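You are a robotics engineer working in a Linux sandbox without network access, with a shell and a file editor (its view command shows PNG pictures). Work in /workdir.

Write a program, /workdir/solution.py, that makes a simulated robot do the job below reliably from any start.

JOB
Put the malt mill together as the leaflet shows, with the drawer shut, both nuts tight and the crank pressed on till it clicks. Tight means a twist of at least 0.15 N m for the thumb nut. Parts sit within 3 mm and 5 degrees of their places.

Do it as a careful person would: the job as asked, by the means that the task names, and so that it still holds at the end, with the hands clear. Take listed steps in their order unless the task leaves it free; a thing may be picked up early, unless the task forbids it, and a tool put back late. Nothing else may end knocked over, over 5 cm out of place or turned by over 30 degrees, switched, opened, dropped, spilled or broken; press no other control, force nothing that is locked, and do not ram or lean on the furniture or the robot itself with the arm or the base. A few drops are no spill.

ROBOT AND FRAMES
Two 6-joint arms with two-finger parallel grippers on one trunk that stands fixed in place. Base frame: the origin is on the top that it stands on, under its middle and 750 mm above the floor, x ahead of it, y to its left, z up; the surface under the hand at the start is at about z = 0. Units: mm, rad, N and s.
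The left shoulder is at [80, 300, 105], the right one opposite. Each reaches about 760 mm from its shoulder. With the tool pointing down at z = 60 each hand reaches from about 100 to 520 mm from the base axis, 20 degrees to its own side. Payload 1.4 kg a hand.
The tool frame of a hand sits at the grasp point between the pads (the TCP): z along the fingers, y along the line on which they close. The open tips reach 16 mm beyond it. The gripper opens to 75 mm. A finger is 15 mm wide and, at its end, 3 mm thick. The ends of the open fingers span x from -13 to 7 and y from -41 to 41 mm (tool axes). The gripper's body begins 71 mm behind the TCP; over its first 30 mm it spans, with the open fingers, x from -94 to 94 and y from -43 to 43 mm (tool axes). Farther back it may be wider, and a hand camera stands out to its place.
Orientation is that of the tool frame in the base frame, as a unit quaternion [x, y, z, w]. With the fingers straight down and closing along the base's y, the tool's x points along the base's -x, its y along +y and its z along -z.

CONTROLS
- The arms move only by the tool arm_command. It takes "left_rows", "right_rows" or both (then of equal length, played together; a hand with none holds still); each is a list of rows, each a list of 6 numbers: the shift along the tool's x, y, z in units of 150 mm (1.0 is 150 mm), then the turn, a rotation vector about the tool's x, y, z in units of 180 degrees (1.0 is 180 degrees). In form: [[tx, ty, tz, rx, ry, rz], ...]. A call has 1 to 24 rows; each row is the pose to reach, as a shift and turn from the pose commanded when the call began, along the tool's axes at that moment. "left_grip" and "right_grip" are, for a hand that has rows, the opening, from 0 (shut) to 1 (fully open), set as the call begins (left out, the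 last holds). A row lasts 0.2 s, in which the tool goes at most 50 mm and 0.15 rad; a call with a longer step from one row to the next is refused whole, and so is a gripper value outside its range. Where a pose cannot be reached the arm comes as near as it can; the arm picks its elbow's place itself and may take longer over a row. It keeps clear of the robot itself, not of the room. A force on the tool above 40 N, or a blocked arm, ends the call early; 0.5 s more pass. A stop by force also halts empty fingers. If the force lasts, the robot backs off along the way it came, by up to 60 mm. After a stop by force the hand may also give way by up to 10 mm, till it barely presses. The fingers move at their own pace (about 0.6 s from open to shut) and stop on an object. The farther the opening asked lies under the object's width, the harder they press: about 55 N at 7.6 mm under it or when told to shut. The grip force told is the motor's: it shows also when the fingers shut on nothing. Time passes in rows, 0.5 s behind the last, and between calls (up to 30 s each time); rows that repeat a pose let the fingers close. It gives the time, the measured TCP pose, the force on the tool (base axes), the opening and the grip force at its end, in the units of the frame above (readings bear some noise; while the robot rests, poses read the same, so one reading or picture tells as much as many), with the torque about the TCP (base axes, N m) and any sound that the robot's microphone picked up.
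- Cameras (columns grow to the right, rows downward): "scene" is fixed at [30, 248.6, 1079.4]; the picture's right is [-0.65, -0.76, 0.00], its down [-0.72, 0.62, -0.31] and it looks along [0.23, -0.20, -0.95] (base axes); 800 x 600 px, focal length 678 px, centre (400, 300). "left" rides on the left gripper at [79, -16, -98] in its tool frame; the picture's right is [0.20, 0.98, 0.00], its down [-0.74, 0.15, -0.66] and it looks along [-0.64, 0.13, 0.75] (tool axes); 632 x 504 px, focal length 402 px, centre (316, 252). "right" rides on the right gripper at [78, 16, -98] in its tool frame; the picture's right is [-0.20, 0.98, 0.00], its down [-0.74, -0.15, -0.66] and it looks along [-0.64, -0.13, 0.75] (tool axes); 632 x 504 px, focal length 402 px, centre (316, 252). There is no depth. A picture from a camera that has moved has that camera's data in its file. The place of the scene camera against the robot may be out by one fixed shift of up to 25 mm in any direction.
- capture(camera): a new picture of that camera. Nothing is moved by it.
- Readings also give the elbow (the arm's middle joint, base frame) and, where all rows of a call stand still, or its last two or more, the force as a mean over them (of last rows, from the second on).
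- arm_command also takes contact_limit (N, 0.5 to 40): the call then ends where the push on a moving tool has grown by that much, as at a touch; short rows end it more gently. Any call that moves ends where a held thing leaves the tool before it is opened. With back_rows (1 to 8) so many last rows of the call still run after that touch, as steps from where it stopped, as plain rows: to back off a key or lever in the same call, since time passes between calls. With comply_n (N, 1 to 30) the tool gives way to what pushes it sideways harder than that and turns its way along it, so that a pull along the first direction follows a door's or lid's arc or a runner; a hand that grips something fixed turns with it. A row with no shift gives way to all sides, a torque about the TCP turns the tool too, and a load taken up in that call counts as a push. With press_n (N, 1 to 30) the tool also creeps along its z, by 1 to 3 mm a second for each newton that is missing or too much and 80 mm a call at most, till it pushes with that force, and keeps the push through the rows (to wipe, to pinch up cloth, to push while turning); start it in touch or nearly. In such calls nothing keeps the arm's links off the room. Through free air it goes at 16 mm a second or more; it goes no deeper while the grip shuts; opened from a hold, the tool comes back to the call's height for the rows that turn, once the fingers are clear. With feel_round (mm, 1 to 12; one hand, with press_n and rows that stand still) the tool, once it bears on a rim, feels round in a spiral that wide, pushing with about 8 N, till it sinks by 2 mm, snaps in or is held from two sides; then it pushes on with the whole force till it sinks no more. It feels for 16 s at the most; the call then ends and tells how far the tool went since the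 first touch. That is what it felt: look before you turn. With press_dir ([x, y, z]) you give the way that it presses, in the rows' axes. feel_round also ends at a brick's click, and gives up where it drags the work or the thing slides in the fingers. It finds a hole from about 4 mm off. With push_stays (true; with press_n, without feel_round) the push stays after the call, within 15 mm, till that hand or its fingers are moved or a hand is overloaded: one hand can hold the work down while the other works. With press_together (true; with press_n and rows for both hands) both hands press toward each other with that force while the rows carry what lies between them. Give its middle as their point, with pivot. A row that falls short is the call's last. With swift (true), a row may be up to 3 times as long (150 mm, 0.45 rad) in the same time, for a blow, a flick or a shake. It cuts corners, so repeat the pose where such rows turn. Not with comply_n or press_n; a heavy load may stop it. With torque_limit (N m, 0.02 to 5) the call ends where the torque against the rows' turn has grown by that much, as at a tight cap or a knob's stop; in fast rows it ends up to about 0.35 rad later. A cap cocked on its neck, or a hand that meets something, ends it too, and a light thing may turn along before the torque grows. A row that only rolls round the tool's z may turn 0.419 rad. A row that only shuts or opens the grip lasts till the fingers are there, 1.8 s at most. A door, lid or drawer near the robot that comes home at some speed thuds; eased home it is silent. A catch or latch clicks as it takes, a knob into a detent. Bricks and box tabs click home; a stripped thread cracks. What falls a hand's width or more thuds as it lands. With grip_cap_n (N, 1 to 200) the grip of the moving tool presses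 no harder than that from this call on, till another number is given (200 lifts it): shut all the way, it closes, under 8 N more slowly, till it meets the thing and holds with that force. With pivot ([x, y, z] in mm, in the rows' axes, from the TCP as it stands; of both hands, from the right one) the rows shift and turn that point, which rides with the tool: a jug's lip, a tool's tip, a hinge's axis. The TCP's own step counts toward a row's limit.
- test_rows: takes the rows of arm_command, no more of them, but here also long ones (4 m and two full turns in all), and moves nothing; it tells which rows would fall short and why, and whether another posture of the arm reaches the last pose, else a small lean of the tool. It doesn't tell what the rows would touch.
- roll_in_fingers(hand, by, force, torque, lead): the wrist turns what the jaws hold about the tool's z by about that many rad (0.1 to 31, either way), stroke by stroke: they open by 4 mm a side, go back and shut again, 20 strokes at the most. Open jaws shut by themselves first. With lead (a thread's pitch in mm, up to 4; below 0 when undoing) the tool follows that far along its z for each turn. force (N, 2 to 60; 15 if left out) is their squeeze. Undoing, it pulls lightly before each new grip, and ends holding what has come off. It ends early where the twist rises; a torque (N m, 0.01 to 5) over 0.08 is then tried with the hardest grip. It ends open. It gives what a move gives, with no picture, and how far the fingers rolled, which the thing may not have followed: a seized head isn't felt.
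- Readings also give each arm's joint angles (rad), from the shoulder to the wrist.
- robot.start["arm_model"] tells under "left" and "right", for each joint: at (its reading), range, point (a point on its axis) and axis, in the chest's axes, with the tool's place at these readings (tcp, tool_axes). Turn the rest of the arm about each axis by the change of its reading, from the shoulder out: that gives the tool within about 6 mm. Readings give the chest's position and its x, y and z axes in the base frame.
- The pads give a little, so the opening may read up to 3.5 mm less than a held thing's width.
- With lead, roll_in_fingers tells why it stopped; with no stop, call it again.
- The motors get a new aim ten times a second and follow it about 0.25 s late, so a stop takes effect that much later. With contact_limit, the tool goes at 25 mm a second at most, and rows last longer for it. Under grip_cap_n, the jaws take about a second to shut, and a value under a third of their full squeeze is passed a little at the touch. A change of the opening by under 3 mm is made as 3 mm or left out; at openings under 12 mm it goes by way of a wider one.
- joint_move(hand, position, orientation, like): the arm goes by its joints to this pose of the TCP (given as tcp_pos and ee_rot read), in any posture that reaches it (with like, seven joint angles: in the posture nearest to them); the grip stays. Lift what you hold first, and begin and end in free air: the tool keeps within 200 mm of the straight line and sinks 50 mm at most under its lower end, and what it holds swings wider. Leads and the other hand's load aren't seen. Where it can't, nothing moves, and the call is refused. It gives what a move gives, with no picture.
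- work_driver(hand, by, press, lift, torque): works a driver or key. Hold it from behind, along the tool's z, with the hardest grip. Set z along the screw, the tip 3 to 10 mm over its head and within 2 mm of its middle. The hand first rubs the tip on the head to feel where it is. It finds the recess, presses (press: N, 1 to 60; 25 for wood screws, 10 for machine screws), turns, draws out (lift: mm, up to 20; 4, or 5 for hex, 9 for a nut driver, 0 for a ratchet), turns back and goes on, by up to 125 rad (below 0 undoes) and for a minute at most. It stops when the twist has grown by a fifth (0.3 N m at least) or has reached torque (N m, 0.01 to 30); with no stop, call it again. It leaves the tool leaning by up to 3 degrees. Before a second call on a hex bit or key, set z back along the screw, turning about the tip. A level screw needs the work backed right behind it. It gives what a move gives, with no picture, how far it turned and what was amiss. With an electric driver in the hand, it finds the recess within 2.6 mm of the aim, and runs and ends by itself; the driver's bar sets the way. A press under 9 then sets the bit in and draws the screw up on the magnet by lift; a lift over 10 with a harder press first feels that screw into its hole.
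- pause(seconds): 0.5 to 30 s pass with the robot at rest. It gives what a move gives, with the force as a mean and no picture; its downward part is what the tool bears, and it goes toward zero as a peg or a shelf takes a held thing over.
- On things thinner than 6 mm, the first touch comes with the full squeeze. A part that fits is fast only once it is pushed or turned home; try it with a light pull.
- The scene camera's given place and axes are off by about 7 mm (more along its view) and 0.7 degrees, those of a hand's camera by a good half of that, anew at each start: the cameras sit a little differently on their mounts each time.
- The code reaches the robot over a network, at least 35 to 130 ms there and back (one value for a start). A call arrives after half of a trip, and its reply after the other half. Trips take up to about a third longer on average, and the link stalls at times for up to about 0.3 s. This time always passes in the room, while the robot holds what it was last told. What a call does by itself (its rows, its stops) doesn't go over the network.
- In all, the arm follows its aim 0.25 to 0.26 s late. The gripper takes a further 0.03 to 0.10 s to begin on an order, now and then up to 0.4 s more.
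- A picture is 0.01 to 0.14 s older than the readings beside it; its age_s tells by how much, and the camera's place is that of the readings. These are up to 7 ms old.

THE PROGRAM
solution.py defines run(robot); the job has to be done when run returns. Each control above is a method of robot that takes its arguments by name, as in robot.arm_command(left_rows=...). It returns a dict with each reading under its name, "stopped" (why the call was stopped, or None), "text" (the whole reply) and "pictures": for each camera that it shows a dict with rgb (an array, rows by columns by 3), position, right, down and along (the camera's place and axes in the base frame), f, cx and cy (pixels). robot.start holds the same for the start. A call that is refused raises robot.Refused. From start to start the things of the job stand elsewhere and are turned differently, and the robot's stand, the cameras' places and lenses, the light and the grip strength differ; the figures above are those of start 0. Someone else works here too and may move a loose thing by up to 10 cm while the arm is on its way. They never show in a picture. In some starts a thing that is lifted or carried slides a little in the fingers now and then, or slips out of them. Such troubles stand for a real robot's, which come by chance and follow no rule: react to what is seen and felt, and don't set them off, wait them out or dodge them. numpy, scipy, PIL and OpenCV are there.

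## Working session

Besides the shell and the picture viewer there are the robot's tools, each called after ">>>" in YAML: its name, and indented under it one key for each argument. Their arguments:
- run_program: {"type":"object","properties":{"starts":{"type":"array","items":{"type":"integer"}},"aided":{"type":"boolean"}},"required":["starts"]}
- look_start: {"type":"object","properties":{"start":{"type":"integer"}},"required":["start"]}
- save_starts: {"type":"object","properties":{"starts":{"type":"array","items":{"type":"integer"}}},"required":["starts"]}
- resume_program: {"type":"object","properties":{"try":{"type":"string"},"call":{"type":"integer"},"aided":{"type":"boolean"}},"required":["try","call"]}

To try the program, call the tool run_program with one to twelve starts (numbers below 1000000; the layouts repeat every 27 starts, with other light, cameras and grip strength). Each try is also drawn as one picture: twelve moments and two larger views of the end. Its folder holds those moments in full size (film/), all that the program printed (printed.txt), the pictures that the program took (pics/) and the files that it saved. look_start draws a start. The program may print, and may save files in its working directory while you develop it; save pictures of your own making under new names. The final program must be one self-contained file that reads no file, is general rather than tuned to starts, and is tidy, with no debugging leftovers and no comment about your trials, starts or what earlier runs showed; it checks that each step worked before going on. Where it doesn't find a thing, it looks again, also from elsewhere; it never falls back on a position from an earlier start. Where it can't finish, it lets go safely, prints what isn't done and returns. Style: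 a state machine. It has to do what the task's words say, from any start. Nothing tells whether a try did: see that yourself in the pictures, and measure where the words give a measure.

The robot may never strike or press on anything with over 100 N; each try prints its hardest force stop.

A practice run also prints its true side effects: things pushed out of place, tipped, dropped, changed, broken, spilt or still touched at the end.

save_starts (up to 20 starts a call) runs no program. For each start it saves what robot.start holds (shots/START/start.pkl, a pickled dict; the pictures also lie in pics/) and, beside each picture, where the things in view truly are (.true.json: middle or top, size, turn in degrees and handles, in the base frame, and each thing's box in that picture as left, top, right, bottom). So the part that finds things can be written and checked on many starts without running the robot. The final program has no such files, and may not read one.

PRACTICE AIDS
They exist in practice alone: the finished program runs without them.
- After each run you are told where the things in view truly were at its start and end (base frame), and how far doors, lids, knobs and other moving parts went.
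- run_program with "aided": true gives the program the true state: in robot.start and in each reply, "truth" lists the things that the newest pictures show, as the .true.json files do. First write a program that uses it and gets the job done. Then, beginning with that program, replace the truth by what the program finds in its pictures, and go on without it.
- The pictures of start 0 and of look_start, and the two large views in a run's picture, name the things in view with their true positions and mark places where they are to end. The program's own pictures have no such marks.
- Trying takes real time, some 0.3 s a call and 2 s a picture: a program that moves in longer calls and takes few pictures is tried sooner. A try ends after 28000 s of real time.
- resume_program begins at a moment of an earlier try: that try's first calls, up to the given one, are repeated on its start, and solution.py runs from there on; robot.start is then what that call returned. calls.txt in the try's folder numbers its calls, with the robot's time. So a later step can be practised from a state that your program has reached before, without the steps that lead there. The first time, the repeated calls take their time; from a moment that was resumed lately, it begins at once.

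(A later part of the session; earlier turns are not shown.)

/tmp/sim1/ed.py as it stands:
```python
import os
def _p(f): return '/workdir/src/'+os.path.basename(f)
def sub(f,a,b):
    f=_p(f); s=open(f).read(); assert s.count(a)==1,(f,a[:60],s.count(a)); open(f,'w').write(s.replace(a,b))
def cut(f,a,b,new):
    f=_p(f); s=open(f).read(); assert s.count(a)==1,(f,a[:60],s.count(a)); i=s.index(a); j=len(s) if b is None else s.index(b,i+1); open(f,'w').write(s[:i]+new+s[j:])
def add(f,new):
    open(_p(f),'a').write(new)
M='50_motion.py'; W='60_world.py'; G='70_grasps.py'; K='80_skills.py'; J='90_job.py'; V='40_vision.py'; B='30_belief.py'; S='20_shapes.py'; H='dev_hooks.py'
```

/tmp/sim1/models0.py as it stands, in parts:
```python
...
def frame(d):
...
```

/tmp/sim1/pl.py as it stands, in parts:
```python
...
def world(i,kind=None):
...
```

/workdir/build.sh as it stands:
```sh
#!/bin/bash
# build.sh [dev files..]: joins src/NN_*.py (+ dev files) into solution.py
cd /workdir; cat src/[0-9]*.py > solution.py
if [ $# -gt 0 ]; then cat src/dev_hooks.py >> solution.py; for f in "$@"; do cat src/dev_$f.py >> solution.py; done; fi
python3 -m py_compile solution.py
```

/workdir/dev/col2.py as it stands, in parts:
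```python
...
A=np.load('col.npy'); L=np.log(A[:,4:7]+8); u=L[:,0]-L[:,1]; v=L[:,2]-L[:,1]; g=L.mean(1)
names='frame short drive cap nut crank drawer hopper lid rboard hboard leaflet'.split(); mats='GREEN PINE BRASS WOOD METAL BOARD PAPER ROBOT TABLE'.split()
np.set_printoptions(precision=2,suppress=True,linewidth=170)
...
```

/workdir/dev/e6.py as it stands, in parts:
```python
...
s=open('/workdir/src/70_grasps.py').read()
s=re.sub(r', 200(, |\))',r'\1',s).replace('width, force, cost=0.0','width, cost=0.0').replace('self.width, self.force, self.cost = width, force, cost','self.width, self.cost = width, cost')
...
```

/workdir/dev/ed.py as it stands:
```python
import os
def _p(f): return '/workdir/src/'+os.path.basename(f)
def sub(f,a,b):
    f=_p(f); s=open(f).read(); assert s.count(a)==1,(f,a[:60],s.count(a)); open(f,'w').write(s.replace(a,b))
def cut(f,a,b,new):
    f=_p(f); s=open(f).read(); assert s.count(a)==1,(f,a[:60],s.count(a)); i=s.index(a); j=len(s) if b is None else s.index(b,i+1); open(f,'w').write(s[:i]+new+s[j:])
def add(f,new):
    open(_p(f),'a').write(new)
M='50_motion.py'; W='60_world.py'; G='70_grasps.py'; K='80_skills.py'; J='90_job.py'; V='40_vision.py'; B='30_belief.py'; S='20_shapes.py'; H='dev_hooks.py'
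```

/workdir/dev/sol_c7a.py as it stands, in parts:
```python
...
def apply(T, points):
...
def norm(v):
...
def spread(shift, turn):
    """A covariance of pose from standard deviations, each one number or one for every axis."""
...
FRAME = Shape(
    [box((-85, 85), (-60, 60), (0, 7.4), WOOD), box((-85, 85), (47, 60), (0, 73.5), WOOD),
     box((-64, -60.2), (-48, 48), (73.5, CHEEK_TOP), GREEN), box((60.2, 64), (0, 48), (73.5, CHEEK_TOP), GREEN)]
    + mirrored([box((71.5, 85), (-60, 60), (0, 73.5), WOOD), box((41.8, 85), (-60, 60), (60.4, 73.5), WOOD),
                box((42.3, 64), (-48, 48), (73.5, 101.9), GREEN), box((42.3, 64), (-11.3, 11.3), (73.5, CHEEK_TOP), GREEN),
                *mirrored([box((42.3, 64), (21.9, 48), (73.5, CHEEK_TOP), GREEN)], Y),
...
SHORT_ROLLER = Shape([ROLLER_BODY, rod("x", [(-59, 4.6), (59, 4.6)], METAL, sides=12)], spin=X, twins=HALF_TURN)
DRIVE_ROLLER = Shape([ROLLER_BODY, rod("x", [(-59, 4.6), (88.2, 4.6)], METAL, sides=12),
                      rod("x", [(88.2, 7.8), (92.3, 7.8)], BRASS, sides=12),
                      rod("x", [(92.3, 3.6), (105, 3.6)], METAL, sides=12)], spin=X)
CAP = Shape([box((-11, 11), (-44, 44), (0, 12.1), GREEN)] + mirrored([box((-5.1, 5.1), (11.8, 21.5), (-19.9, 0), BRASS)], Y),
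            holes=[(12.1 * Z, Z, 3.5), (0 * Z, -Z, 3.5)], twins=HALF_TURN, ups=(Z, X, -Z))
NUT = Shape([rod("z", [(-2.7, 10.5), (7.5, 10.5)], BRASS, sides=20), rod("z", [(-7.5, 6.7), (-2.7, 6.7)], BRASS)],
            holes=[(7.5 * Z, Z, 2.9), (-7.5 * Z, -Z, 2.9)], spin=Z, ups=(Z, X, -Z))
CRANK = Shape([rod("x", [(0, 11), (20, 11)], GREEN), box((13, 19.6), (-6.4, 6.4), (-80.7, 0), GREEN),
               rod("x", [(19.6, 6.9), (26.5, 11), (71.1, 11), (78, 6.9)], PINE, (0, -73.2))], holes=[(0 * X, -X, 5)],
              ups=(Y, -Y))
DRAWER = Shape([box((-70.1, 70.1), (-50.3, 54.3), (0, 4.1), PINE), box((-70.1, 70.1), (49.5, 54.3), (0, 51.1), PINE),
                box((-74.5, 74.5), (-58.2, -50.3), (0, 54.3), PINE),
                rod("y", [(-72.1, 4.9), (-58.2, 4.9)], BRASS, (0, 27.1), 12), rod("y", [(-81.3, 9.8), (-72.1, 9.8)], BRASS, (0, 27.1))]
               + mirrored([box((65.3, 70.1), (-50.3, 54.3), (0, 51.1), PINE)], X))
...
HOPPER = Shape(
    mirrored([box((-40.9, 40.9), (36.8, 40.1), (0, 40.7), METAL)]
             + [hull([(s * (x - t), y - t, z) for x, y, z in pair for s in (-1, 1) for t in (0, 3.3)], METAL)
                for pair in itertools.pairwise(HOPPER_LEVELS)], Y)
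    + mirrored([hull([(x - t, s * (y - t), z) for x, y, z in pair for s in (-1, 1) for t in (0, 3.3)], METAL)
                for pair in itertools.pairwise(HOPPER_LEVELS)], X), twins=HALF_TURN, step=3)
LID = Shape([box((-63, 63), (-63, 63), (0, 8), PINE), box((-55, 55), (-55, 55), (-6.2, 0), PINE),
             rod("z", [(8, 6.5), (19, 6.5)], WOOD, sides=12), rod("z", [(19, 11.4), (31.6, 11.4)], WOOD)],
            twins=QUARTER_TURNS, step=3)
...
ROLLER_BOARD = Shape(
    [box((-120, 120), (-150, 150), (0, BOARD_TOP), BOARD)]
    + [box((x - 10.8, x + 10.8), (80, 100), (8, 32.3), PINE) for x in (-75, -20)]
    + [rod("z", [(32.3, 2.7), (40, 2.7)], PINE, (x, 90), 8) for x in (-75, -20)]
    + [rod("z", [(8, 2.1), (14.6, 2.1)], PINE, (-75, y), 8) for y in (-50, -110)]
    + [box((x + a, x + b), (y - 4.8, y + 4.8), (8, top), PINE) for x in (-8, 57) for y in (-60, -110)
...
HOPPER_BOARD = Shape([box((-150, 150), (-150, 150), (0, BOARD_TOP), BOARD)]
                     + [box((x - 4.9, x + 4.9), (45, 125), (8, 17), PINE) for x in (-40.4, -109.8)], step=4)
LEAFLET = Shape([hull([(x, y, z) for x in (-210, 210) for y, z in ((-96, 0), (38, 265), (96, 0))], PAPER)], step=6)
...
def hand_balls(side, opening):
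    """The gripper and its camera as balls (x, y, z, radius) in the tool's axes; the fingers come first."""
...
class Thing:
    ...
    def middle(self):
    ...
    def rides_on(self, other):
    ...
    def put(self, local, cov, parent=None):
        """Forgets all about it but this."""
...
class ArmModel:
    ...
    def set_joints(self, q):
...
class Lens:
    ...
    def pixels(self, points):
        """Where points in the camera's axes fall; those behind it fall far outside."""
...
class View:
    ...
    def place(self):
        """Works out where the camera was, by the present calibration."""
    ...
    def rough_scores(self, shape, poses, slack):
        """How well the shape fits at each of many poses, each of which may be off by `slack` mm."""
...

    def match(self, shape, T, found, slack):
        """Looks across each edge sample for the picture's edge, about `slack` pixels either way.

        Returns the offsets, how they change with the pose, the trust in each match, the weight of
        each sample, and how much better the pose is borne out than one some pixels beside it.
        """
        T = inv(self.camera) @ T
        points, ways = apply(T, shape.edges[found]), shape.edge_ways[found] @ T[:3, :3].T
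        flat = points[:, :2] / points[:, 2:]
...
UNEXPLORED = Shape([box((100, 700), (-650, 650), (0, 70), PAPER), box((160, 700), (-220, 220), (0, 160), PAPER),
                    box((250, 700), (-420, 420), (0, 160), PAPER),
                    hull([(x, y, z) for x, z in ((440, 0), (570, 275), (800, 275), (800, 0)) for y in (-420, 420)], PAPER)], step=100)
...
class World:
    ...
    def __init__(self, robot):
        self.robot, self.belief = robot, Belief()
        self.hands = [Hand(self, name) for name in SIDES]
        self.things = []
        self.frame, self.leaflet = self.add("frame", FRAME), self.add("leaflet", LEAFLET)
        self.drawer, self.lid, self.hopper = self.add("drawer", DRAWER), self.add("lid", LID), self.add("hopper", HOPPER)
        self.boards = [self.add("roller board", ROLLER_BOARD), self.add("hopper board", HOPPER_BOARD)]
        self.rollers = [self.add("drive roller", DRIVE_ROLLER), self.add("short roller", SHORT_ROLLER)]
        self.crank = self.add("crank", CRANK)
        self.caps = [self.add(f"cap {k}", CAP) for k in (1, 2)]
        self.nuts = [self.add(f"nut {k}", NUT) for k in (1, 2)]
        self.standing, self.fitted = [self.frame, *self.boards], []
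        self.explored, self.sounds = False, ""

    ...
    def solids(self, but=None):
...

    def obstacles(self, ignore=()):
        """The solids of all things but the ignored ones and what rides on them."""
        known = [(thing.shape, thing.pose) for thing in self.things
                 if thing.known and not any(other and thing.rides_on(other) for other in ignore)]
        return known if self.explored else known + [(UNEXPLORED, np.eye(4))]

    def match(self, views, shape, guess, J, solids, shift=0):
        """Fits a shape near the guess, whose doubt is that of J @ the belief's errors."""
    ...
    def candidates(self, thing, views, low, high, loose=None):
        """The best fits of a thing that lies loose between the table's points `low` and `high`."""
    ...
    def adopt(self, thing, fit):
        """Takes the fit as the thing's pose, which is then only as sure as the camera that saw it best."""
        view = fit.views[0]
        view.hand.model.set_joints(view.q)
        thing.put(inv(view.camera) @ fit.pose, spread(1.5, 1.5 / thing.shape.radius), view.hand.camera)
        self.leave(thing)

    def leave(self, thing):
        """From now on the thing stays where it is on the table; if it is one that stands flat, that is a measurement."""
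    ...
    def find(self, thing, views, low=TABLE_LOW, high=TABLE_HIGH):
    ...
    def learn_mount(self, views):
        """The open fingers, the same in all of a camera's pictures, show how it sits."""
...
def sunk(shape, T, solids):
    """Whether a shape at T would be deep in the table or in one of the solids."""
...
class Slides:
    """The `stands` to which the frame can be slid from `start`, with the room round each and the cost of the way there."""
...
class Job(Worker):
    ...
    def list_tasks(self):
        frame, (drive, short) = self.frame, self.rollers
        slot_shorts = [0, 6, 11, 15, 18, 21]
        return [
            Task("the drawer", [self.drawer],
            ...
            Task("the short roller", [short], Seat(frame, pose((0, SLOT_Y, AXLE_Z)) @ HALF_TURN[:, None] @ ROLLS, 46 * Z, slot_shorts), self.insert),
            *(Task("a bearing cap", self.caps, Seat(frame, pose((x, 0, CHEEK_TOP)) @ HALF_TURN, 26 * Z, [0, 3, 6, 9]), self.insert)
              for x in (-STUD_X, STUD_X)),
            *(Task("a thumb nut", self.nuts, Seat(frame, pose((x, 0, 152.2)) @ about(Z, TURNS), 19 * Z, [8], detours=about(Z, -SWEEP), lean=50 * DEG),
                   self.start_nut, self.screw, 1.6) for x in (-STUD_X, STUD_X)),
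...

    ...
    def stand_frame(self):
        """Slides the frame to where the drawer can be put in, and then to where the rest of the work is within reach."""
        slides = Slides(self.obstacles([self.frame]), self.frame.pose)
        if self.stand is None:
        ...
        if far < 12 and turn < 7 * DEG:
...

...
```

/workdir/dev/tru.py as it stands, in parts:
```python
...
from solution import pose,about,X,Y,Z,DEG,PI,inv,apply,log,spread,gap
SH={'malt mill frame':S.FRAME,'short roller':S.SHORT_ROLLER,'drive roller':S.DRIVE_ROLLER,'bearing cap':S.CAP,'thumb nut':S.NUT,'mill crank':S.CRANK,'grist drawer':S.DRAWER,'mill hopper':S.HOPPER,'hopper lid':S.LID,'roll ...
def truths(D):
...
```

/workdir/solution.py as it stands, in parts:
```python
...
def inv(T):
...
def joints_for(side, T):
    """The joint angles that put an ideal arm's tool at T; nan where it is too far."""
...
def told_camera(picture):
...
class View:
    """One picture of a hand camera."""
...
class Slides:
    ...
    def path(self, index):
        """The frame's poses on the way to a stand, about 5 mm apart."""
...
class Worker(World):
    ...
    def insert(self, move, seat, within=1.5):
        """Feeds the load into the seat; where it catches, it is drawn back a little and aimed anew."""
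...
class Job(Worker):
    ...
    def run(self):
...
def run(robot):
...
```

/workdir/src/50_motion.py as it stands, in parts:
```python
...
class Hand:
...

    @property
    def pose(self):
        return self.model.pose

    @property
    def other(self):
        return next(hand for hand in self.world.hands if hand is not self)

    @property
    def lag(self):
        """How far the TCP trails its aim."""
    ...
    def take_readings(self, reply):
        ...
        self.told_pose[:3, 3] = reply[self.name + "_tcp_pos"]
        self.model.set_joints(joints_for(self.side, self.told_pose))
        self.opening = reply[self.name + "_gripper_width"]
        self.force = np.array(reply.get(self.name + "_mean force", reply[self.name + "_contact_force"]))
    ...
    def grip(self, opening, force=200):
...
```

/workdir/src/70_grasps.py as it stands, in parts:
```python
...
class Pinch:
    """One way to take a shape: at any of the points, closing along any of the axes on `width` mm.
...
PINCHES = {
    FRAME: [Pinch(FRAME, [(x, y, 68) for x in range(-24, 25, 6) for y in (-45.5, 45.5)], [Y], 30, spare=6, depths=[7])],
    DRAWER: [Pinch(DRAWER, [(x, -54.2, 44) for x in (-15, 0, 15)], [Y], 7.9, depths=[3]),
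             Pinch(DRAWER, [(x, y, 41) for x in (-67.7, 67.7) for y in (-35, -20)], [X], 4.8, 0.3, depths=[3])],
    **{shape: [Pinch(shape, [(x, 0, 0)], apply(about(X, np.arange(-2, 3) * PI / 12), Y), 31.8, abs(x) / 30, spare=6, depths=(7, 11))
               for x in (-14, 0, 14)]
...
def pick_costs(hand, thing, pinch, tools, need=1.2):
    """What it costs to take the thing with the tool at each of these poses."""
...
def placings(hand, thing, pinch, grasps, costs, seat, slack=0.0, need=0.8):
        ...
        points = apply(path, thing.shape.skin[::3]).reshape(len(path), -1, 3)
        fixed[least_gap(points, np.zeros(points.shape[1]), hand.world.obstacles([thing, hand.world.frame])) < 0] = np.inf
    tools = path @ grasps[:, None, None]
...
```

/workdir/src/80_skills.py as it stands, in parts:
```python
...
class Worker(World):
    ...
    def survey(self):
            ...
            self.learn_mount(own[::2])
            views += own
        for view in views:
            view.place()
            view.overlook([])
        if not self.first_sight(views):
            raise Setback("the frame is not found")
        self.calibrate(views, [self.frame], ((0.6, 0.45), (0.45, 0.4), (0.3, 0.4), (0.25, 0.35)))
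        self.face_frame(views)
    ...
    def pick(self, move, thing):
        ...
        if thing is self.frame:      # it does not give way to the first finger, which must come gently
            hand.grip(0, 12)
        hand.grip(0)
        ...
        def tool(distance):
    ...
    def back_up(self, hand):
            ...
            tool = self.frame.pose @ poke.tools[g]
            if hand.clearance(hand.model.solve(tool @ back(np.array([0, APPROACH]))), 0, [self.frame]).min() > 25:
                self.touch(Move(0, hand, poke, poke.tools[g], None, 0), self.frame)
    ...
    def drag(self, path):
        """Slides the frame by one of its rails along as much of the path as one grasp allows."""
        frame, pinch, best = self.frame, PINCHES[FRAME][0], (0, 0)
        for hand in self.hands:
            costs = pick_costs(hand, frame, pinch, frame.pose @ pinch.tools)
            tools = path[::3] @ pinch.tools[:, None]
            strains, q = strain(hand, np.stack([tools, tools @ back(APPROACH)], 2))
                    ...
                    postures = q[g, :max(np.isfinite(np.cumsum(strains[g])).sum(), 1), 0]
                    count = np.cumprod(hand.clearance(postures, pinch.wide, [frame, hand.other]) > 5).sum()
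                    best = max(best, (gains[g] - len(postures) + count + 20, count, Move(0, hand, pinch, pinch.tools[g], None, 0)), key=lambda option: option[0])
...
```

```bash
cd /workdir && ./build.sh 0 && cat > dev/rd.py <<'EOF'
# reads a run's pictures as Views
import sys,json,glob,os,time,pickle,numpy as np,cv2
sys.path.insert(0,'/workdir')
import solution as S
from solution import *
def pic(path):
    d=json.load(open(path[:-4]+'.json')); d['rgb']=np.ascontiguousarray(cv2.imread(path)[:,:,::-1]); return d
class R0:
    def __init__(s,start): s.start=start
def start_of(run):
    n=int(run.split('start')[1]); st=dict(pickle.load(open('/workdir/shots/%d/start.pkl'%(n%27 if n>39 else n),'rb')))
    return st
def load(run,kind=None,upto=22):
    st=start_of(run); w=(kind or S.Worker)(R0(st)); V=[]
    for f in sorted(glob.glob('/workdir/runs/%s/pics/*.png'%run)):
        b=os.path.basename(f)
        if b.startswith('000') or 'scene' in b: continue
        h=w.hands['right' in b]; p=pic(f)
        V.append(S.View(h,p['rgb'],S.joints_for(h.side,S.told_camera(p)@inv(h.told_mount)),75)); V[-1].file=b
        if len(V)==upto: break
    return w,V
if __name__=='__main__':
    np.set_printoptions(precision=2,suppress=True,linewidth=150)
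    for r in sys.argv[1:]:
        w,V=load(r)
        for v in V[:11]: print(v.file,v.q,v.camera[:3,3].round())
        print(w.robot.start['arm_model']['left']['joints'] if 'joints' in w.robot.start['arm_model']['left'] else w.robot.start['arm_model']['left'])
EOF
python3 dev/rd.py 044_start2 | cut -c1-900; grep -n capture runs/044_start2/calls.txt | head -12
```

```text
007_left.png [-1.18 -0.21  1.88  1.42  1.37 -0.9 ] [ 46. 448. 233.]
010_left.png [-1.64 -0.42  2.14  1.31  0.85  0.48] [153. 378. 276.]
012_left.png [-0.6  -0.17  1.67  1.35  0.9   1.44] [331. 315. 388.]
015_left.png [ 0.34 -0.36  1.79  1.29  1.04  1.16] [167. 117. 360.]
017_left.png [ 0.38 -0.66  2.16  0.82  1.16  1.78] [191. 104. 352.]
020_left.png [-0.55 -0.65  2.05  1.08  1.48  1.98] [309. 322. 341.]
022_left.png [0.34 0.16 1.23 1.17 1.31 1.74] [380.  49. 387.]
025_left.png [1.22 0.14 1.29 1.26 1.68 1.63] [ 86. -96. 324.]
029_left.png [ 0.68 -0.3   1.91  1.25  2.16 -1.93] [329. 260. 347.]
032_left.png [ 1.65 -0.7   2.08  1.43  1.94 -1.87] [187. 159. 323.]
034_left.png [ 0.02  0.37  1.12  1.36  2.25 -1.84] [451. 429. 379.]
{'at': [0.00524, 0.07069, 0.00017, 1.72857, 1.33989, 1.56661, 0.01012], 'range': [[-2.58309, 3.01942], [-1.53589, 2.05949], [0.0, 0.0], [0.03491, 3.05433], [-1.53589, 1.53589], [0.03491, 3.10669], [-2.05949, 2.05949]], 'point': [[60.0, 300.0, -40.9], [80.0, 299.9, 0.0], [80.0, 299.9, 0.0], [98.6, 299.8, 263.4], [350.9, 298.4, 266.3], [390.5, 298.3, 192.4], [351.1, 298.3, 157.0]], 'axis': [[0.0, 0.0, -1.0], [0.0053, 1.0, 0.0], [0.0, 0.0, 0.0], [0.0053, 1.0, 0.0], [0.0053, 1.0, 0.0], [1.0, -0.0053, 0.0024], [-0.0024, 0.0042, 1.0]], 'slides': [False, False, False, False, False, False, False], 'tcp': [307.4, 297.6, 25.9], 'tool_axes': [[-1.0, -0.0048, -0.0024], [-0.0048, 1.0, -0.0042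], [0.0024, -0.0042, -1.0]]}
6:6 11.5 s capture
8:8 16.3 s capture
10:10 18.8 s capture
12:12 22.0 s capture
14:14 24.1 s capture
16:16 27.7 s capture
18:18 31.1 s capture
20:20 34.1 s capture
23:23 43.0 s capture
25:25 46.0 s capture
27:27 50.9 s capture
31:31 61.6 s capture
```

```bash
cd /workdir && cat > dev/t1.py <<'EOF'
from rd import *
np.set_printoptions(precision=2,suppress=True,linewidth=150)
for run in ('044_start2','044_start7','044_start13'):
    caps=[int(l.split()[0]) for l in open('/workdir/runs/%s/calls.txt'%run) if 'capture' in l]
    bad=[int(l.split()[1]) for l in open('/workdir/runs/%s/printed.txt'%run) if l.startswith('  !') and 'out of reach' in l]
    w,V=load(run,upto=999)
    print(run,len(caps),len(V))
    last=None
    for b in bad:
        k=next(i for i,c in enumerate(caps) if c>b)
        if k!=last: print(b,caps[k-1],V[k-1].hand.name,V[k-1].q,caps[k],V[k].hand.name,V[k].q,V[k].tool[:3,3].round())
        last=k
EOF
cd dev && python3 t1.py
```

```text
044_start2 202 202
55 52 right [ 0.03 -0.05  1.79  1.28  2.47 -1.57] 63 right [0.84 0.05 1.78 0.87 1.71 0.23] [299. -53. 120.]
044_start7 170 170
56 53 right [ 1.62 -0.49  2.02  1.32  2.18 -1.91] 60 right [-0.71 -0.21  1.98  1.4   0.99  0.9 ] [ 275. -329.  174.]
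113 112 right [ 1.21  0.42  1.19  1.37  2.45 -1.89] 120 right [0.71 0.   1.83 1.   1.69 0.18] [ 294. -113.  115.]
368 367 right [ 1.08 -0.33  1.94  1.39  2.07 -1.72] 376 right [-0.8   0.19  1.92  1.38  0.81  0.94] [ 317. -365.  133.]
388 387 right [ 0.18 -0.17  2.29  1.16  1.84  0.12] 394 right [ 0.16 -0.2   2.21  1.26  1.84  0.11] [ 201. -316.   83.]
549 548 right [-0.09  0.07  1.96  1.27  2.4  -1.74] 554 right [ 0.24 -0.49  2.26  1.22  2.11 -1.96] [ 272. -372.  151.]
044_start13 219 219
57 52 right [ 1.36  0.09  1.29  1.37  2.35 -1.88] 62 left [ 0.9  -0.02  1.86  0.96  1.55 -0.05] [244.  64. 111.]
92 83 left [ 1.27 -0.11  1.69  1.23  1.8   0.67] 95 right [-0.26 -0.45  1.46  1.24  1.56  0.  ] [ 291. -359.  332.]
658 657 right [0.6  0.58 0.94 1.18 1.57 1.61] 663 right [-0.08  0.69  1.02  1.43  2.46 -0.96] [ 459. -485.  172.]
716 715 right [-1.69 -0.28  2.09  1.28  0.88  1.18] 723 right [-1.07 -0.16  1.97  1.41  1.47 -1.78] [ 141. -502.  116.]
776 775 right [-0.54  0.2   1.49  1.    1.22  1.93] 780 right [-1.22  0.09  1.62  1.34  1.    1.62] [ 284. -550.  195.]
```

```bash
cd /workdir
cat > dev/e80.py <<'EOF'
from ed import *
# the model goes back to the present joints after old views
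sub(M,"""        self.model.set_joints(joints_for(self.side, self.told_pose))
""","""        self.q = joints_for(self.side, self.told_pose)
        self.model.set_joints(self.q)
""")
sub(W,"""        thing.put(inv(view.camera) @ fit.pose, spread(1.5, 1.5 / thing.shape.radius), view.hand.camera)
        self.leave(thing)
""","""        thing.put(inv(view.camera) @ fit.pose, spread(1.5, 1.5 / thing.shape.radius), view.hand.camera)
        self.leave(thing)
        view.hand.model.set_joints(view.hand.q)
""")
sub(W,"""        for view in views:
            view.place()
        return done
""","""        for view in views:
            view.place()
        for hand in self.hands:
            hand.model.set_joints(hand.q)
        return done
""")
# obstacles
cut(W,"    def obstacles(self, ignore=()):","    def match(self",'''    @property
    def mill(self):
        """The frame and all that has been put on it."""
        return [thing for thing in self.things if thing.rides_on(self.frame)]

    def obstacles(self, ignore=()):
        known = [(thing.shape, thing.pose) for thing in self.things if thing.known and thing not in ignore]
        return known if self.explored else known + [(UNEXPLORED, np.eye(4))]

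''')
sub(G,"hand.world.obstacles([thing, hand.world.frame])","hand.world.obstacles([thing, *hand.world.mill])")
sub(J,"Slides(self.obstacles([self.frame]), self.frame.pose)","Slides(self.obstacles(self.mill), self.frame.pose)")
sub(K,"0, [self.frame]).min() > 25","0, self.mill).min() > 25")
sub(G,"""    FRAME: [Pinch(FRAME, [(x, y, 68) for x in range(-24, 25, 6) for y in (-45.5, 45.5)], [Y], 30, spare=6, depths=[7])],
""","""    FRAME: [Pinch(FRAME, [(x, y, 68) for x in range(-24, 25, 6) for y in (-45.5, 45.5)], [Y], 30, cost, spare=6, depths=[depth])
            for depth, cost in ((1, 0), (7, 1), (13, 5))],
""")
cut(K,"        frame, pinch, best = self.frame, PINCHES[FRAME][0], (0, 0)","            tools = path[::3]","""        frame, best = self.frame, (0, 0)
        for hand, pinch in itertools.product(self.hands, PINCHES[FRAME]):
            costs = pick_costs(hand, frame, pinch, frame.pose @ pinch.tools) + pinch.cost
""")
sub(K,"pinch.wide, [frame, hand.other]) > 5","pinch.wide, [*self.mill, hand.other]) > 5")
sub(K,"hand.grip(0, 12)","hand.grip(0, 25)")
EOF
cd dev && python3 e80.py && cd .. && ./build.sh 0 && cat > dev/t2.py <<'EOF'
from rd import *
print([len(p.tools) for p in PINCHES[FRAME]])
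for p in PINCHES[FRAME]:
    t=p.tools; print(np.unique(np.round(np.degrees(np.arccos(-t[:,2,2])))), np.unique(t[:,1,3].round()), np.unique(t[:,0,3].round()))
EOF
cd dev && python3 t2.py; python3 - <<'EOF'
import json
for n in (7,13,2):
    t=json.load(open('/workdir/shots/%d/pics/000_scene.true.json'%n))
    t=t if isinstance(t,list) else t['things'] if 'things' in t else t
    print(n,[(u['name'][-6:],u.get('centre'),u.get('tilt')) for u in t])
EOF
```

```text
[0, 8, 24]
[] [] []
[23.] [-46.  46.] [-3.  3.]
[15. 23. 30.] [-46.  46.] [-15. -11.  -9.  -5.  -1.   1.   5.   9.  11.  15.]
7 [(' frame', [290.0, -48.0, 77.0], 0), ('roller', [206.0, -319.0, 30.0], 90), ('roller', [229.0, -384.0, 30.0], 90), ('ng cap', [352.0, -283.0, 24.0], 0), ('ng cap', [387.0, -197.0, 16.0], 0), ('hopper', [357.0, 123.0, 80.0], 0), ('er lid', [440.0, 363.0, 29.0], 11), ('drawer', [202.0, 198.0, 36.0], 0), ('mb nut', [266.0, -275.0, 16.0], 0), (' crank', [382.0, -395.0, 19.0], 90), (' board', [291.0, -326.0, 20.0], 0), (' board', [286.0, 223.0, 9.0], 0), ('eaflet', [574.0, -37.0, 133.0], 0)]
13 [(' frame', [284.0, 56.0, 77.0], 0), ('roller', [265.0, -217.0, 30.0], 90), ('roller', [288.0, -282.0, 30.0], 90), ('ng cap', [440.0, -150.0, 28.0], 0), ('ng cap', [366.0, -96.0, 16.0], 0), ('hopper', [430.0, 265.0, 80.0], 0), ('er lid', [467.0, 505.0, 28.0], 10), ('drawer', [252.0, 367.0, 36.0], 0), ('mb nut', [438.0, -90.0, 10.0], 90), ('mb nut', [339.0, -150.0, 16.0], 0), (' crank', [442.0, -294.0, 19.0], 90), (' board', [350.0, 340.0, 9.0], 0), (' board', [350.0, -225.0, 20.0], 0), ('eaflet', [635.0, 163.0, 133.0], 0)]
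2 [(' frame', [298.0, -11.0, 77.0], 0), ('roller', [265.0, -267.0, 30.0], 90), ('roller', [288.0, -332.0, 30.0], 90), ('ng cap', [432.0, -146.0, 18.0], 94), ('ng cap', [440.0, -255.0, 28.0], 0), ('hopper', [435.0, 196.0, 80.0], 0), ('er lid', [440.0, 433.0, 34.0], 16), ('drawer', [273.0, 261.0, 36.0], 0), ('mb nut', [223.0, -213.0, 16.0], 0), ('mb nut', [329.0, -192.0, 16.0], 0), (' crank', [442.0, -344.0, 19.0], 90), (' board', [354.0, 297.0, 9.0], 0), (' board', [350.0, -275.0, 20.0], 0), ('eaflet', [651.0, 25.0, 133.0], 0)]
```

```bash
cd /workdir/dev && cat > t2.py <<'EOF'
from rd import *
for d in (3,4,5,7,10,12,13):
    p=Pinch(FRAME, [(x, y, 68) for x in range(-24, 25, 3) for y in (-45.5, 45.5)], [Y], 30, spare=6, depths=[d])
    t=p.tools; print(d,len(t),np.unique(np.round(np.degrees(np.arccos(-t[:,2,2])))), np.unique(t[:,0,3].round()), apply(t,hand_balls(1,30)[:12,:3])[...,2].min(1).round(1)[:6] if len(t) else '')
EOF
python3 t2.py; cat > det2.py <<'EOF'
from rd import *
np.set_printoptions(precision=1,suppress=True,linewidth=170)
SH={'malt mill frame':FRAME,'short roller':SHORT_ROLLER,'drive roller':DRIVE_ROLLER,'bearing cap':CAP,'thumb nut':NUT,'mill crank':CRANK,'grist drawer':DRAWER,'mill hopper':HOPPER,'hopper lid':LID,'roller board':ROLLER_BOARD,'hopper board':HOPPER_BOARD,'malt mill leaflet':LEAFLET}
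def truth(run):
    n=int(run.split('start')[1])%27; out=[]
    for f in glob.glob('/workdir/shots/%d/pics/*.true.json'%n)+glob.glob('/workdir/shots/%d/pics/*.true.json'%(n+27)):
        t=json.load(open(f)); t=t if isinstance(t,list) else t['things']
        for u in t:
            if u['name'] in SH and not any(o['name']==u['name'] and norm(np.subtract(o['centre'],u['centre']))<15 for o in out): out.append(u)
    return out
def survey(run):
    w,V=load(run)
    for h in w.hands: w.learn_mount([v for v in V if v.hand is h][::2])
    w.make_out(V)
    return w,V
if __name__=='__main__':
  for run in sys.argv[1:]:
    t0=time.time(); w,V=survey(run); TR=truth(run)
    off=[u['centre'] for u in TR if 'frame' in u['name']][0]-w.frame.middle
    print(run,'%.0fs'%(time.time()-t0),off,end=' ')
    for t in w.things[1:]:
        U=[u for u in TR if SH[u['name']] is t.shape]
        if not t.known: print(t.name,'NONE',getattr(t,'merits',0),[u['centre'] for u in U],end='; '); continue
        d=min([norm(t.middle+off-u['centre']) for u in U] or [-1])
        print(t.name[:1]+t.name[-2:],'%.0f'%d,t.merits[0],t.middle.round() if d>20 else '',end='; ')
    print()
EOF
cat > e81.py <<'EOF'
from ed import *
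sub(K,"""            views += own
        for view in views:
""","""            views += own
        self.make_out(views)

    def make_out(self, views):
        \"\"\"Finds the things in the views, the large ones first, which calibrate the arms for the small ones.\"\"\"
        for view in views:
""")
EOF
python3 e81.py; cd ..; ./build.sh 0; cd dev; export OMP_NUM_THREADS=1 OPENBLAS_NUM_THREADS=1; (python3 det2.py 044_start7 > o1 2>&1 & python3 det2.py 044_start13 044_start2 > o2 2>&1; wait); cat o1 o2
```

```text
3 0 [] [] 
4 0 [] [] 
5 12 [23.] [-5. -2. -1.  1.  2.  5.] [56.9 56.9 56.9 56.9 56.9 56.9]
7 12 [23.] [-3.  0.  3.] [58.8 58.8 58.8 58.8 58.8 58.8]
10 32 [ 8. 23. 30.] [-16. -13. -10.  -7.  -5.  -4.  -2.  -1.   1.   2.   4.   5.   7.  10.  13.  16.] [61.6 61.6 61.7 61.6 61.7 61.6]
12 40 [ 8. 15. 23. 30.] [-18. -17. -15. -12.  -9.  -6.  -5.  -4.  -2.  -1.   1.   2.   4.   5.   6.   9.  12.  15.  17.  18.] [63.4 63.4 63.4 63.4 63.5 63.7]
13 52 [ 8. 15. 23. 30.] [-18. -17. -15. -14. -12. -11.  -9.  -8.  -5.  -4.  -2.  -1.   1.   2.   4.   5.   8.   9.  11.  12.  14.  15.  17.  18.] [64.2 64.2 64.2 64.2 64.5 64.7]
044_start7 35s [-2.8 -7.5 -0.2] let 23 0.37 [589. -11. 137.]; der 13 0.29 ; lid 8 0.51 ; her 4 0.57 ; rrd 4 0.35 ; hrd 6 0.36 ; drive roller NONE 0 [[229.0, -384.0, 30.0]]; short roller NONE [np.float64(0.07), np.float64(0.07), np.float64(0.05)] [[206.0, -319.0, 30.0]]; cnk 6 0.48 ; c 1 3 0.66 ; c 2 3 0.62 ; n 1 2 0.59 ; nut 2 NONE [] [[266.0, -275.0, 16.0], [164.0, -436.0, 16.0]]; 
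044_start13 35s [-13.9   4.4  -0.5] let 5 0.37 ; der 4 0.44 ; lid 5 0.54 ; her 2 0.48 ; rrd 3 0.34 ; hrd 3 0.44 ; der 3 0.44 ; ser 3 0.44 ; cnk 4 0.5 ; c 1 3 0.68 ; c 2 3 0.66 ; n 1 4 0.64 ; nut 2 NONE [] [[438.0, -90.0, 10.0], [339.0, -150.0, 16.0]]; 
044_start2 33s [13.7 -0.8 -0.5] let 12 0.32 ; der 1 0.56 ; lid 2 0.61 ; her 1 0.61 ; rrd 1 0.36 ; hrd 2 0.48 ; der 1 0.44 ; ser 2 0.45 ; cnk 3 0.5 ; c 1 2 0.63 ; c 2 2 0.55 ; n 1 2 0.59 ; nut 2 NONE [] [[223.0, -213.0, 16.0], [329.0, -192.0, 16.0]]; 
```

```bash
cd /workdir/dev && cat > t3.py <<'EOF'
from det2 import *
run=sys.argv[1]
w,V=survey(run); TR=truth(run); off=[u['centre'] for u in TR if 'frame' in u['name']][0]-w.frame.middle
old=S.search
def spy(shape,seeds,cov,views,slack,keep=1):
    r=old(shape,seeds,cov,views,slack,keep)
    if keep==5:
        for T in r: print('   peak',apply(T,shape.middle).round(),T[2,:3].round(1),'%.2f'%sum(v.rough_scores(shape,T[None],1)[0] for v in views),'sunk',sunk(shape,T,w.solids()))
    return r
S.search=spy
for t,name in ((w.nuts[1],'nut'),(w.rollers[1],'roller')):
    if t.known: continue
    print(t.name); w.find(t,V)
    for u in TR:
        if name in u['name'] and 'board' not in u['name']:
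            c=np.array(u['centre'])-off
            f=w.candidates(t,V,c[:2]-12,c[:2]+12)
            print(' true',c.round(),[(round(x.merit,2),round(x.amount),len(x.views) if x.amount else 0) for x in f[:3]])
            ims=[]
            for v in V:
                p=v.lens.pixels(apply(inv(v.camera),c))
                if (p>0).all() and (p<v.lens.size).all():
                    im=cv2.getRectSubPix(np.ascontiguousarray(v.rgb[:,:,::-1]),(100,100) if name=='nut' else (200,200),tuple(p)); ims.append(cv2.resize(im,(150,150)))
            ROWS=globals().setdefault('ROWS',[]); ROWS.append(np.hstack((ims+[np.zeros((150,150,3),np.uint8)]*8)[:8]))
cv2.imwrite('/workdir/m_%s.png'%run,np.vstack(ROWS))
EOF
export OMP_NUM_THREADS=1 OPENBLAS_NUM_THREADS=1; (python3 t3.py 044_start7 > o1 2>&1 & python3 t3.py 044_start13 > o2 2>&1; wait); cat o1 o2; python3 -c "
import cv2,numpy as np
cv2.imwrite('/workdir/m0.png',np.vstack([cv2.imread('/workdir/m_044_start%d.png'%n) for n in (7,13)]))"
```

```text
nut 2
   peak [ 390. -298.   27.] [ 1.  -0.1 -0.2] 2.23 sunk True
   peak [ 389. -297.   18.] [ 1.  -0.  -0.1] 2.04 sunk True
   peak [ 391. -296.   23.] [ 1.  -0.  -0.2] 2.03 sunk True
   peak [ 390. -297.   13.] [ 1.  -0.1 -0.1] 2.00 sunk True
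   peak [ 389. -295.   17.] [ 0.   0.1 -1. ] 1.98 sunk True
   peak [ 276. -268.   14.] [-0. -0.  1.] 0.19 sunk True
   peak [ 277. -265.   10.] [ 0.1 -0.1  1. ] 0.20 sunk True
   peak [ 277. -272.   18.] [ 1.   0.2 -0. ] 0.16 sunk False
   peak [ 271. -275.   18.] [1.  0.1 0.1] 0.15 sunk False
   peak [ 270. -274.   16.] [-0.1 -0.1  1. ] 0.15 sunk True
 true [ 269. -268.   16.] [(np.float64(0.17), 99, 4), (np.float64(0.12), 127, 5)]
   peak [ 175. -430.   20.] [-0.  0.  1.] 0.68 sunk False
   peak [ 177. -428.   16.] [-0.   0.2  1. ] 0.60 sunk False
   peak [ 180. -427.   17.] [ 1.  -0.1  0.2] 0.58 sunk False
   peak [ 178. -427.   11.] [ 0.1 -0.   1. ] 0.56 sunk False
   peak [ 174. -428.   22.] [-0.1  0.2  1. ] 0.49 sunk False
 true [ 167. -429.   16.] [(np.float64(0.35), 37, 3), (np.float64(0.31), 39, 2), (np.float64(0.3), 30, 2)]
short roller
   peak [ 416. -301.   16.] [-0.2  0.2  1. ] 1.24 sunk False
   peak [ 293. -398.   29.] [0.  0.1 1. ] 1.16 sunk False
   peak [ 288. -389.   11.] [-0.3  0.   0.9] 1.16 sunk True
   peak [ 237. -336.   21.] [ 0.1 -0.   1. ] 0.95 sunk False
   peak [ 301. -334.   17.] [-0.1 -0.1  1. ] 0.94 sunk False
   peak [ 212. -312.   30.] [-0.   0.2  1. ] 1.11 sunk False
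   peak [ 227. -309.   25.] [-0.1 -0.2  1. ] 0.93 sunk False
   peak [ 245. -325.   14.] [-0.1  0.3  0.9] 0.90 sunk False
   peak [ 228. -319.   25.] [ 0.1 -0.1  1. ] 0.74 sunk False
   peak [ 212. -313.    7.] [ 0.1 -0.1  1. ] 0.78 sunk True
 true [ 209. -312.   30.] [(np.float64(0.36), 248, 5), (np.float64(0.09), 298, 5), (np.float64(0.06), 287, 5)]
   peak [ 239. -364.   18.] [-0.2  0.2  1. ] 1.01 sunk False
   peak [ 240. -356.   30.] [0.1 0.2 1. ] 0.94 sunk False
   peak [ 257. -354.   27.] [-0.1  0.1  1. ] 0.91 sunk False
   peak [ 251. -361.   21.] [ 0.  -0.1  1. ] 0.80 sunk False
   peak [ 226. -348.   21.] [0. 0. 1.] 0.78 sunk False
 true [ 232. -377.   30.] [(np.float64(0.06), 312, 5), (np.float64(0.04), 300, 4), (np.float64(0.04), 373, 5)]
nut 2
   peak [451. -95.  12.] [-0.  -0.1 -1. ] 3.25 sunk False
   peak [ 458. -210.   20.] [ 0.1 -0.1 -1. ] 3.18 sunk True
   peak [ 459. -211.   21.] [ 1.   0.1 -0. ] 3.14 sunk True
   peak [ 455. -211.   20.] [-0.1  0.2  1. ] 3.15 sunk True
   peak [ 457. -213.   17.] [ 0.  -0.1  1. ] 3.11 sunk True
   peak [450. -96.  11.] [ 1.  -0.3  0. ] 3.80 sunk False
   peak [451. -95.  10.] [-0.2 -0.3 -0.9] 3.44 sunk False
   peak [450. -94.  11.] [ 1.   0.1 -0. ] 3.28 sunk False
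   peak [451. -95.  11.] [ 1.  -0.1  0. ] 3.24 sunk False
   peak [454. -95.  10.] [ 0.1 -0.2 -1. ] 3.06 sunk False
 true [452. -94.  11.] [(np.float64(0.37), 243, 8), (np.float64(0.21), 245, 8), (np.float64(0.19), 354, 8)]
   peak [ 347. -157.    8.] [ 0.2 -0.   1. ] 0.19 sunk True
   peak [ 351. -160.   11.] [ 0.1  0.  -1. ] 0.14 sunk True
   peak [ 344. -156.   13.] [1.  0.2 0.1] 0.13 sunk True
   peak [ 348. -155.    8.] [0.2 0.3 0.9] 0.15 sunk True
   peak [ 346. -157.   15.] [ 0.  -0.2 -1. ] 0.09 sunk True
 true [ 353. -154.   17.] []
```

View /workdir/m0.png

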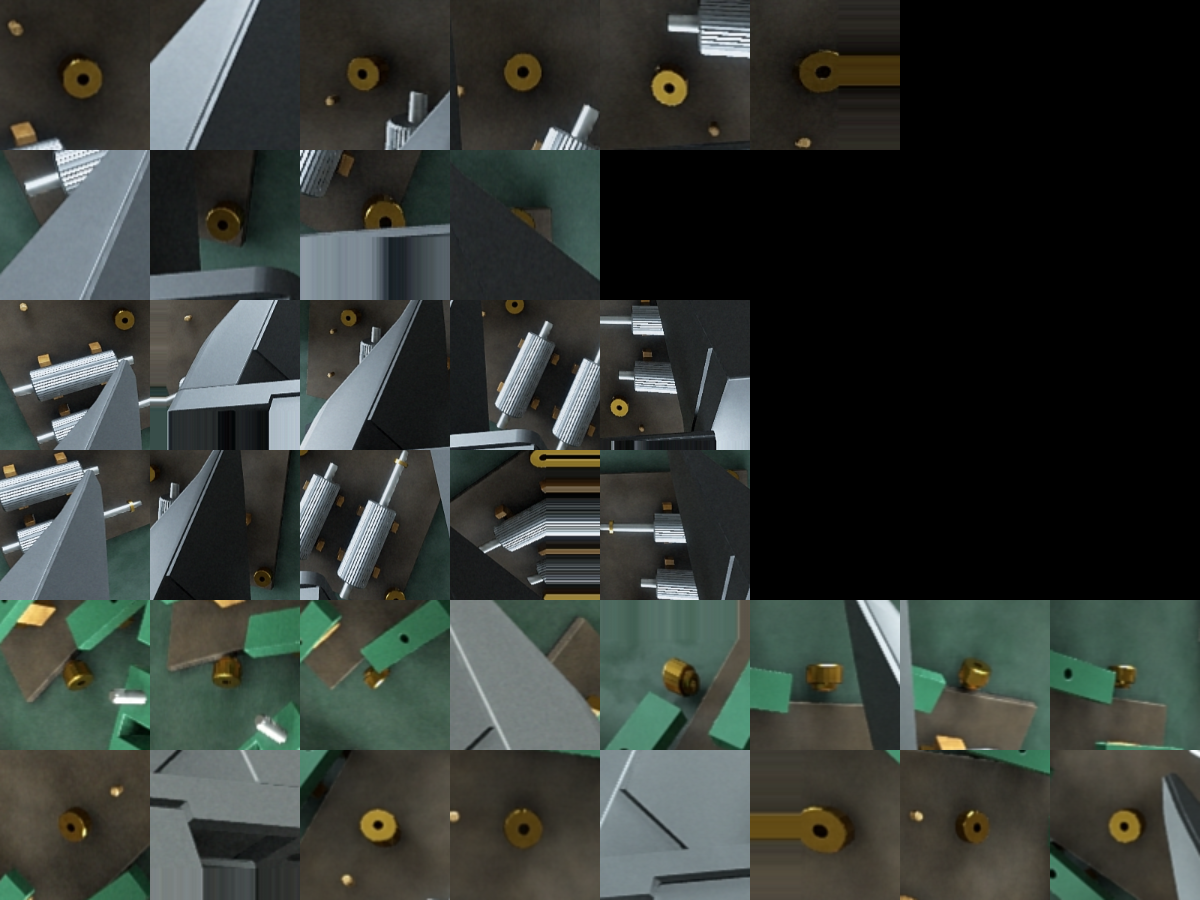

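```bash
cd /workdir && for r in 044_start2 044_start13 044_start7; do echo == $r; grep -B3 "not where it was" runs/$r/printed.txt | cut -c1-150; done; grep -n "no grasp" runs/044_start7/printed.txt | head -2; sed -n 118,135p runs/044_start7/printed.txt | cut -c1-160; cat dev/vs.py
```

```text
== 044_start2
== CK stand_frame the drive roller call 180 t 303 real 323
    see 183 l frame q 0.30 a 226 slack 6.0 [  6.6  -2.4  -0.3   0.5   0.  -13.8] 
    see 185 l frame q 0.18 a 114 slack 2.5 [ 0.2  0.1  0.4  0.3 -0.2 -0.7] BAD
the drive roller: the frame is not where it was
--
== CK fetch the crank call 818 t 1357 real 1646
   fetch crank 2.6 right [ 16.3   9.2 -20.2] lean 22 3.0
    see 821 r crank q 0.04 a 174 slack 4.2 [-0.5 -0.8  1.9 -0.3 -0.3  0.4] BAD
the crank: the crank is not where it was
== CK fetch the crank call 830 t 1386 real 1667
   fetch crank 2.6 right [ 16.3   9.2 -20.2] lean 30 3.0
    see 834 r crank q 0.28 a 157 slack 4.2 [-0.5 -3.6  0.  -1.1  0.1  3.2] BAD
the crank: the crank is not where it was
== 044_start13
   fetch drawer 5.7 left [-67.7 -18.2  43.4] lean 38 0.0
    see 213 l drawer q 0.33 a 237 slack 4.0 [ 0.9 -0.6  1.1  1.  -0.6  0.5] 
    see 215 l drawer q 0.27 a 218 slack 1.7 [-0.1 -0.   0.1  0.  -0.3 -0.1] BAD
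the drawer: the drawer is not where it was
== 044_start7
149:a thumb nut: no grasp is found
151:a thumb nut: no grasp is found
   check 1 2 [ 0.8 -0.  -0.6  0.   0.7 -0. ]
    see 548 l hopper board q 0.32 a 89 slack 2.5 [-1.  -0.6  1.4 -0.1  0.1 -0.3] BAD
a thumb nut: the nut 2 is not found
  ! 549 None {'left hand out of reach, approached as far as the arm can': 'row 12 (row 12: joint 6 at its end (1 is at the shoulder); short by 7.0 mm and 0.035 
  ! 550 None {'left hand out of reach, approached as far as the arm can': 'row 1 (row 1: joint 6 at its end (1 is at the shoulder); short by 11.0 mm and 0.087 r
  ! 551 None {'left hand out of reach, approached as far as the arm can': 'row 3 (row 3: joint 4, 6 at its end (1 is at the shoulder); short by 9.0 mm and 0.035
a thumb nut: the left arm was held up on its way
    see 559 r frame q 0.17 a 61 slack 2.6 [-2.  -2.3 -1.  -0.2 -0.2  0.4] BAD
== CK fetch a thumb nut call 560 t 1010 real 924
   fetch nut 1 1.6 right [-2.1  3.6 12.6] lean 21 8.0
    see 563 r roller board q 0.40 a 244 slack 1.9 [ 0.9 -0.2  0.4  0.2 -0.2 -0.1] 
    see 563 r nut 2 q 0.16 a 56 slack 3.4 [-0.2  0.5 -0.9  6.1 17.4  0.1] BAD
    see 563 r nut 1 q 0.63 a 71 slack 3.3 [-0.   0.2 -0.7 -3.7  1.  -0. ] 
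    see 574 r frame q 0.34 a 56 slack 2.0 [ 0.4  0.7 -0.6  0.  -0.   0.1] 
    see 576 l nut 1 q 0.31 a 38 slack 1.7 [ 0.2 -1.3 -0.8 -0.1  0.   0. ] 
    see 578 r frame q 0.28 a 63 slack 1.7 [ 1.2 -0.  -0.5 -0.1  0.  -0.3] BAD
== CK feed a thumb nut call 581 t 1045 real 965
      left 0.3 off [-0.   0.1  0. ] 0.2 lag [ 0.8 -1.1 -0.3] F [-1. -1. -1.]
import sys,cv2,numpy as np
sys.path.insert(0,'/workdir/dev')
from mont import mont
import glob
run=glob.glob('/workdir/runs/%03d_start%s'%(int(sys.argv[1].split('_')[0]),(sys.argv[1].split('_')+['*'])[1]))[0]; cols=int(sys.argv[2]); sc=float(sys.argv[3]); ims=[]
for a in sys.argv[4:]:
    n,*c=a.split(','); im=cv2.imread(f'{run}/v{int(n):03d}.jpg')
    if c: x,y,s=map(int,c); im=cv2.resize(im[max(0,y-s):y+s,max(0,x-s):x+s],(800,800),interpolation=cv2.INTER_CUBIC)
    else: im=im[:800]
    cv2.putText(im,n,(5,35),0,1.2,(0,255,255),2); ims.append(im)
mont(ims,cols,'/workdir/m0.png',sc)
```

```bash
cd /workdir && python3 - <<'EOF'
import cv2,numpy as np
L=[('044_start2',821),('044_start2',834),('044_start2',185),('044_start13',215)]
ims=[cv2.resize(cv2.imread('runs/%s/v%03d.jpg'%l),None,fx=.55,fy=.55,interpolation=cv2.INTER_AREA) for l in L]
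cv2.imwrite('m0.png',np.vstack([np.hstack(ims[:2]),np.hstack(ims[2:])]))
EOF
```

```text
(no output)
```

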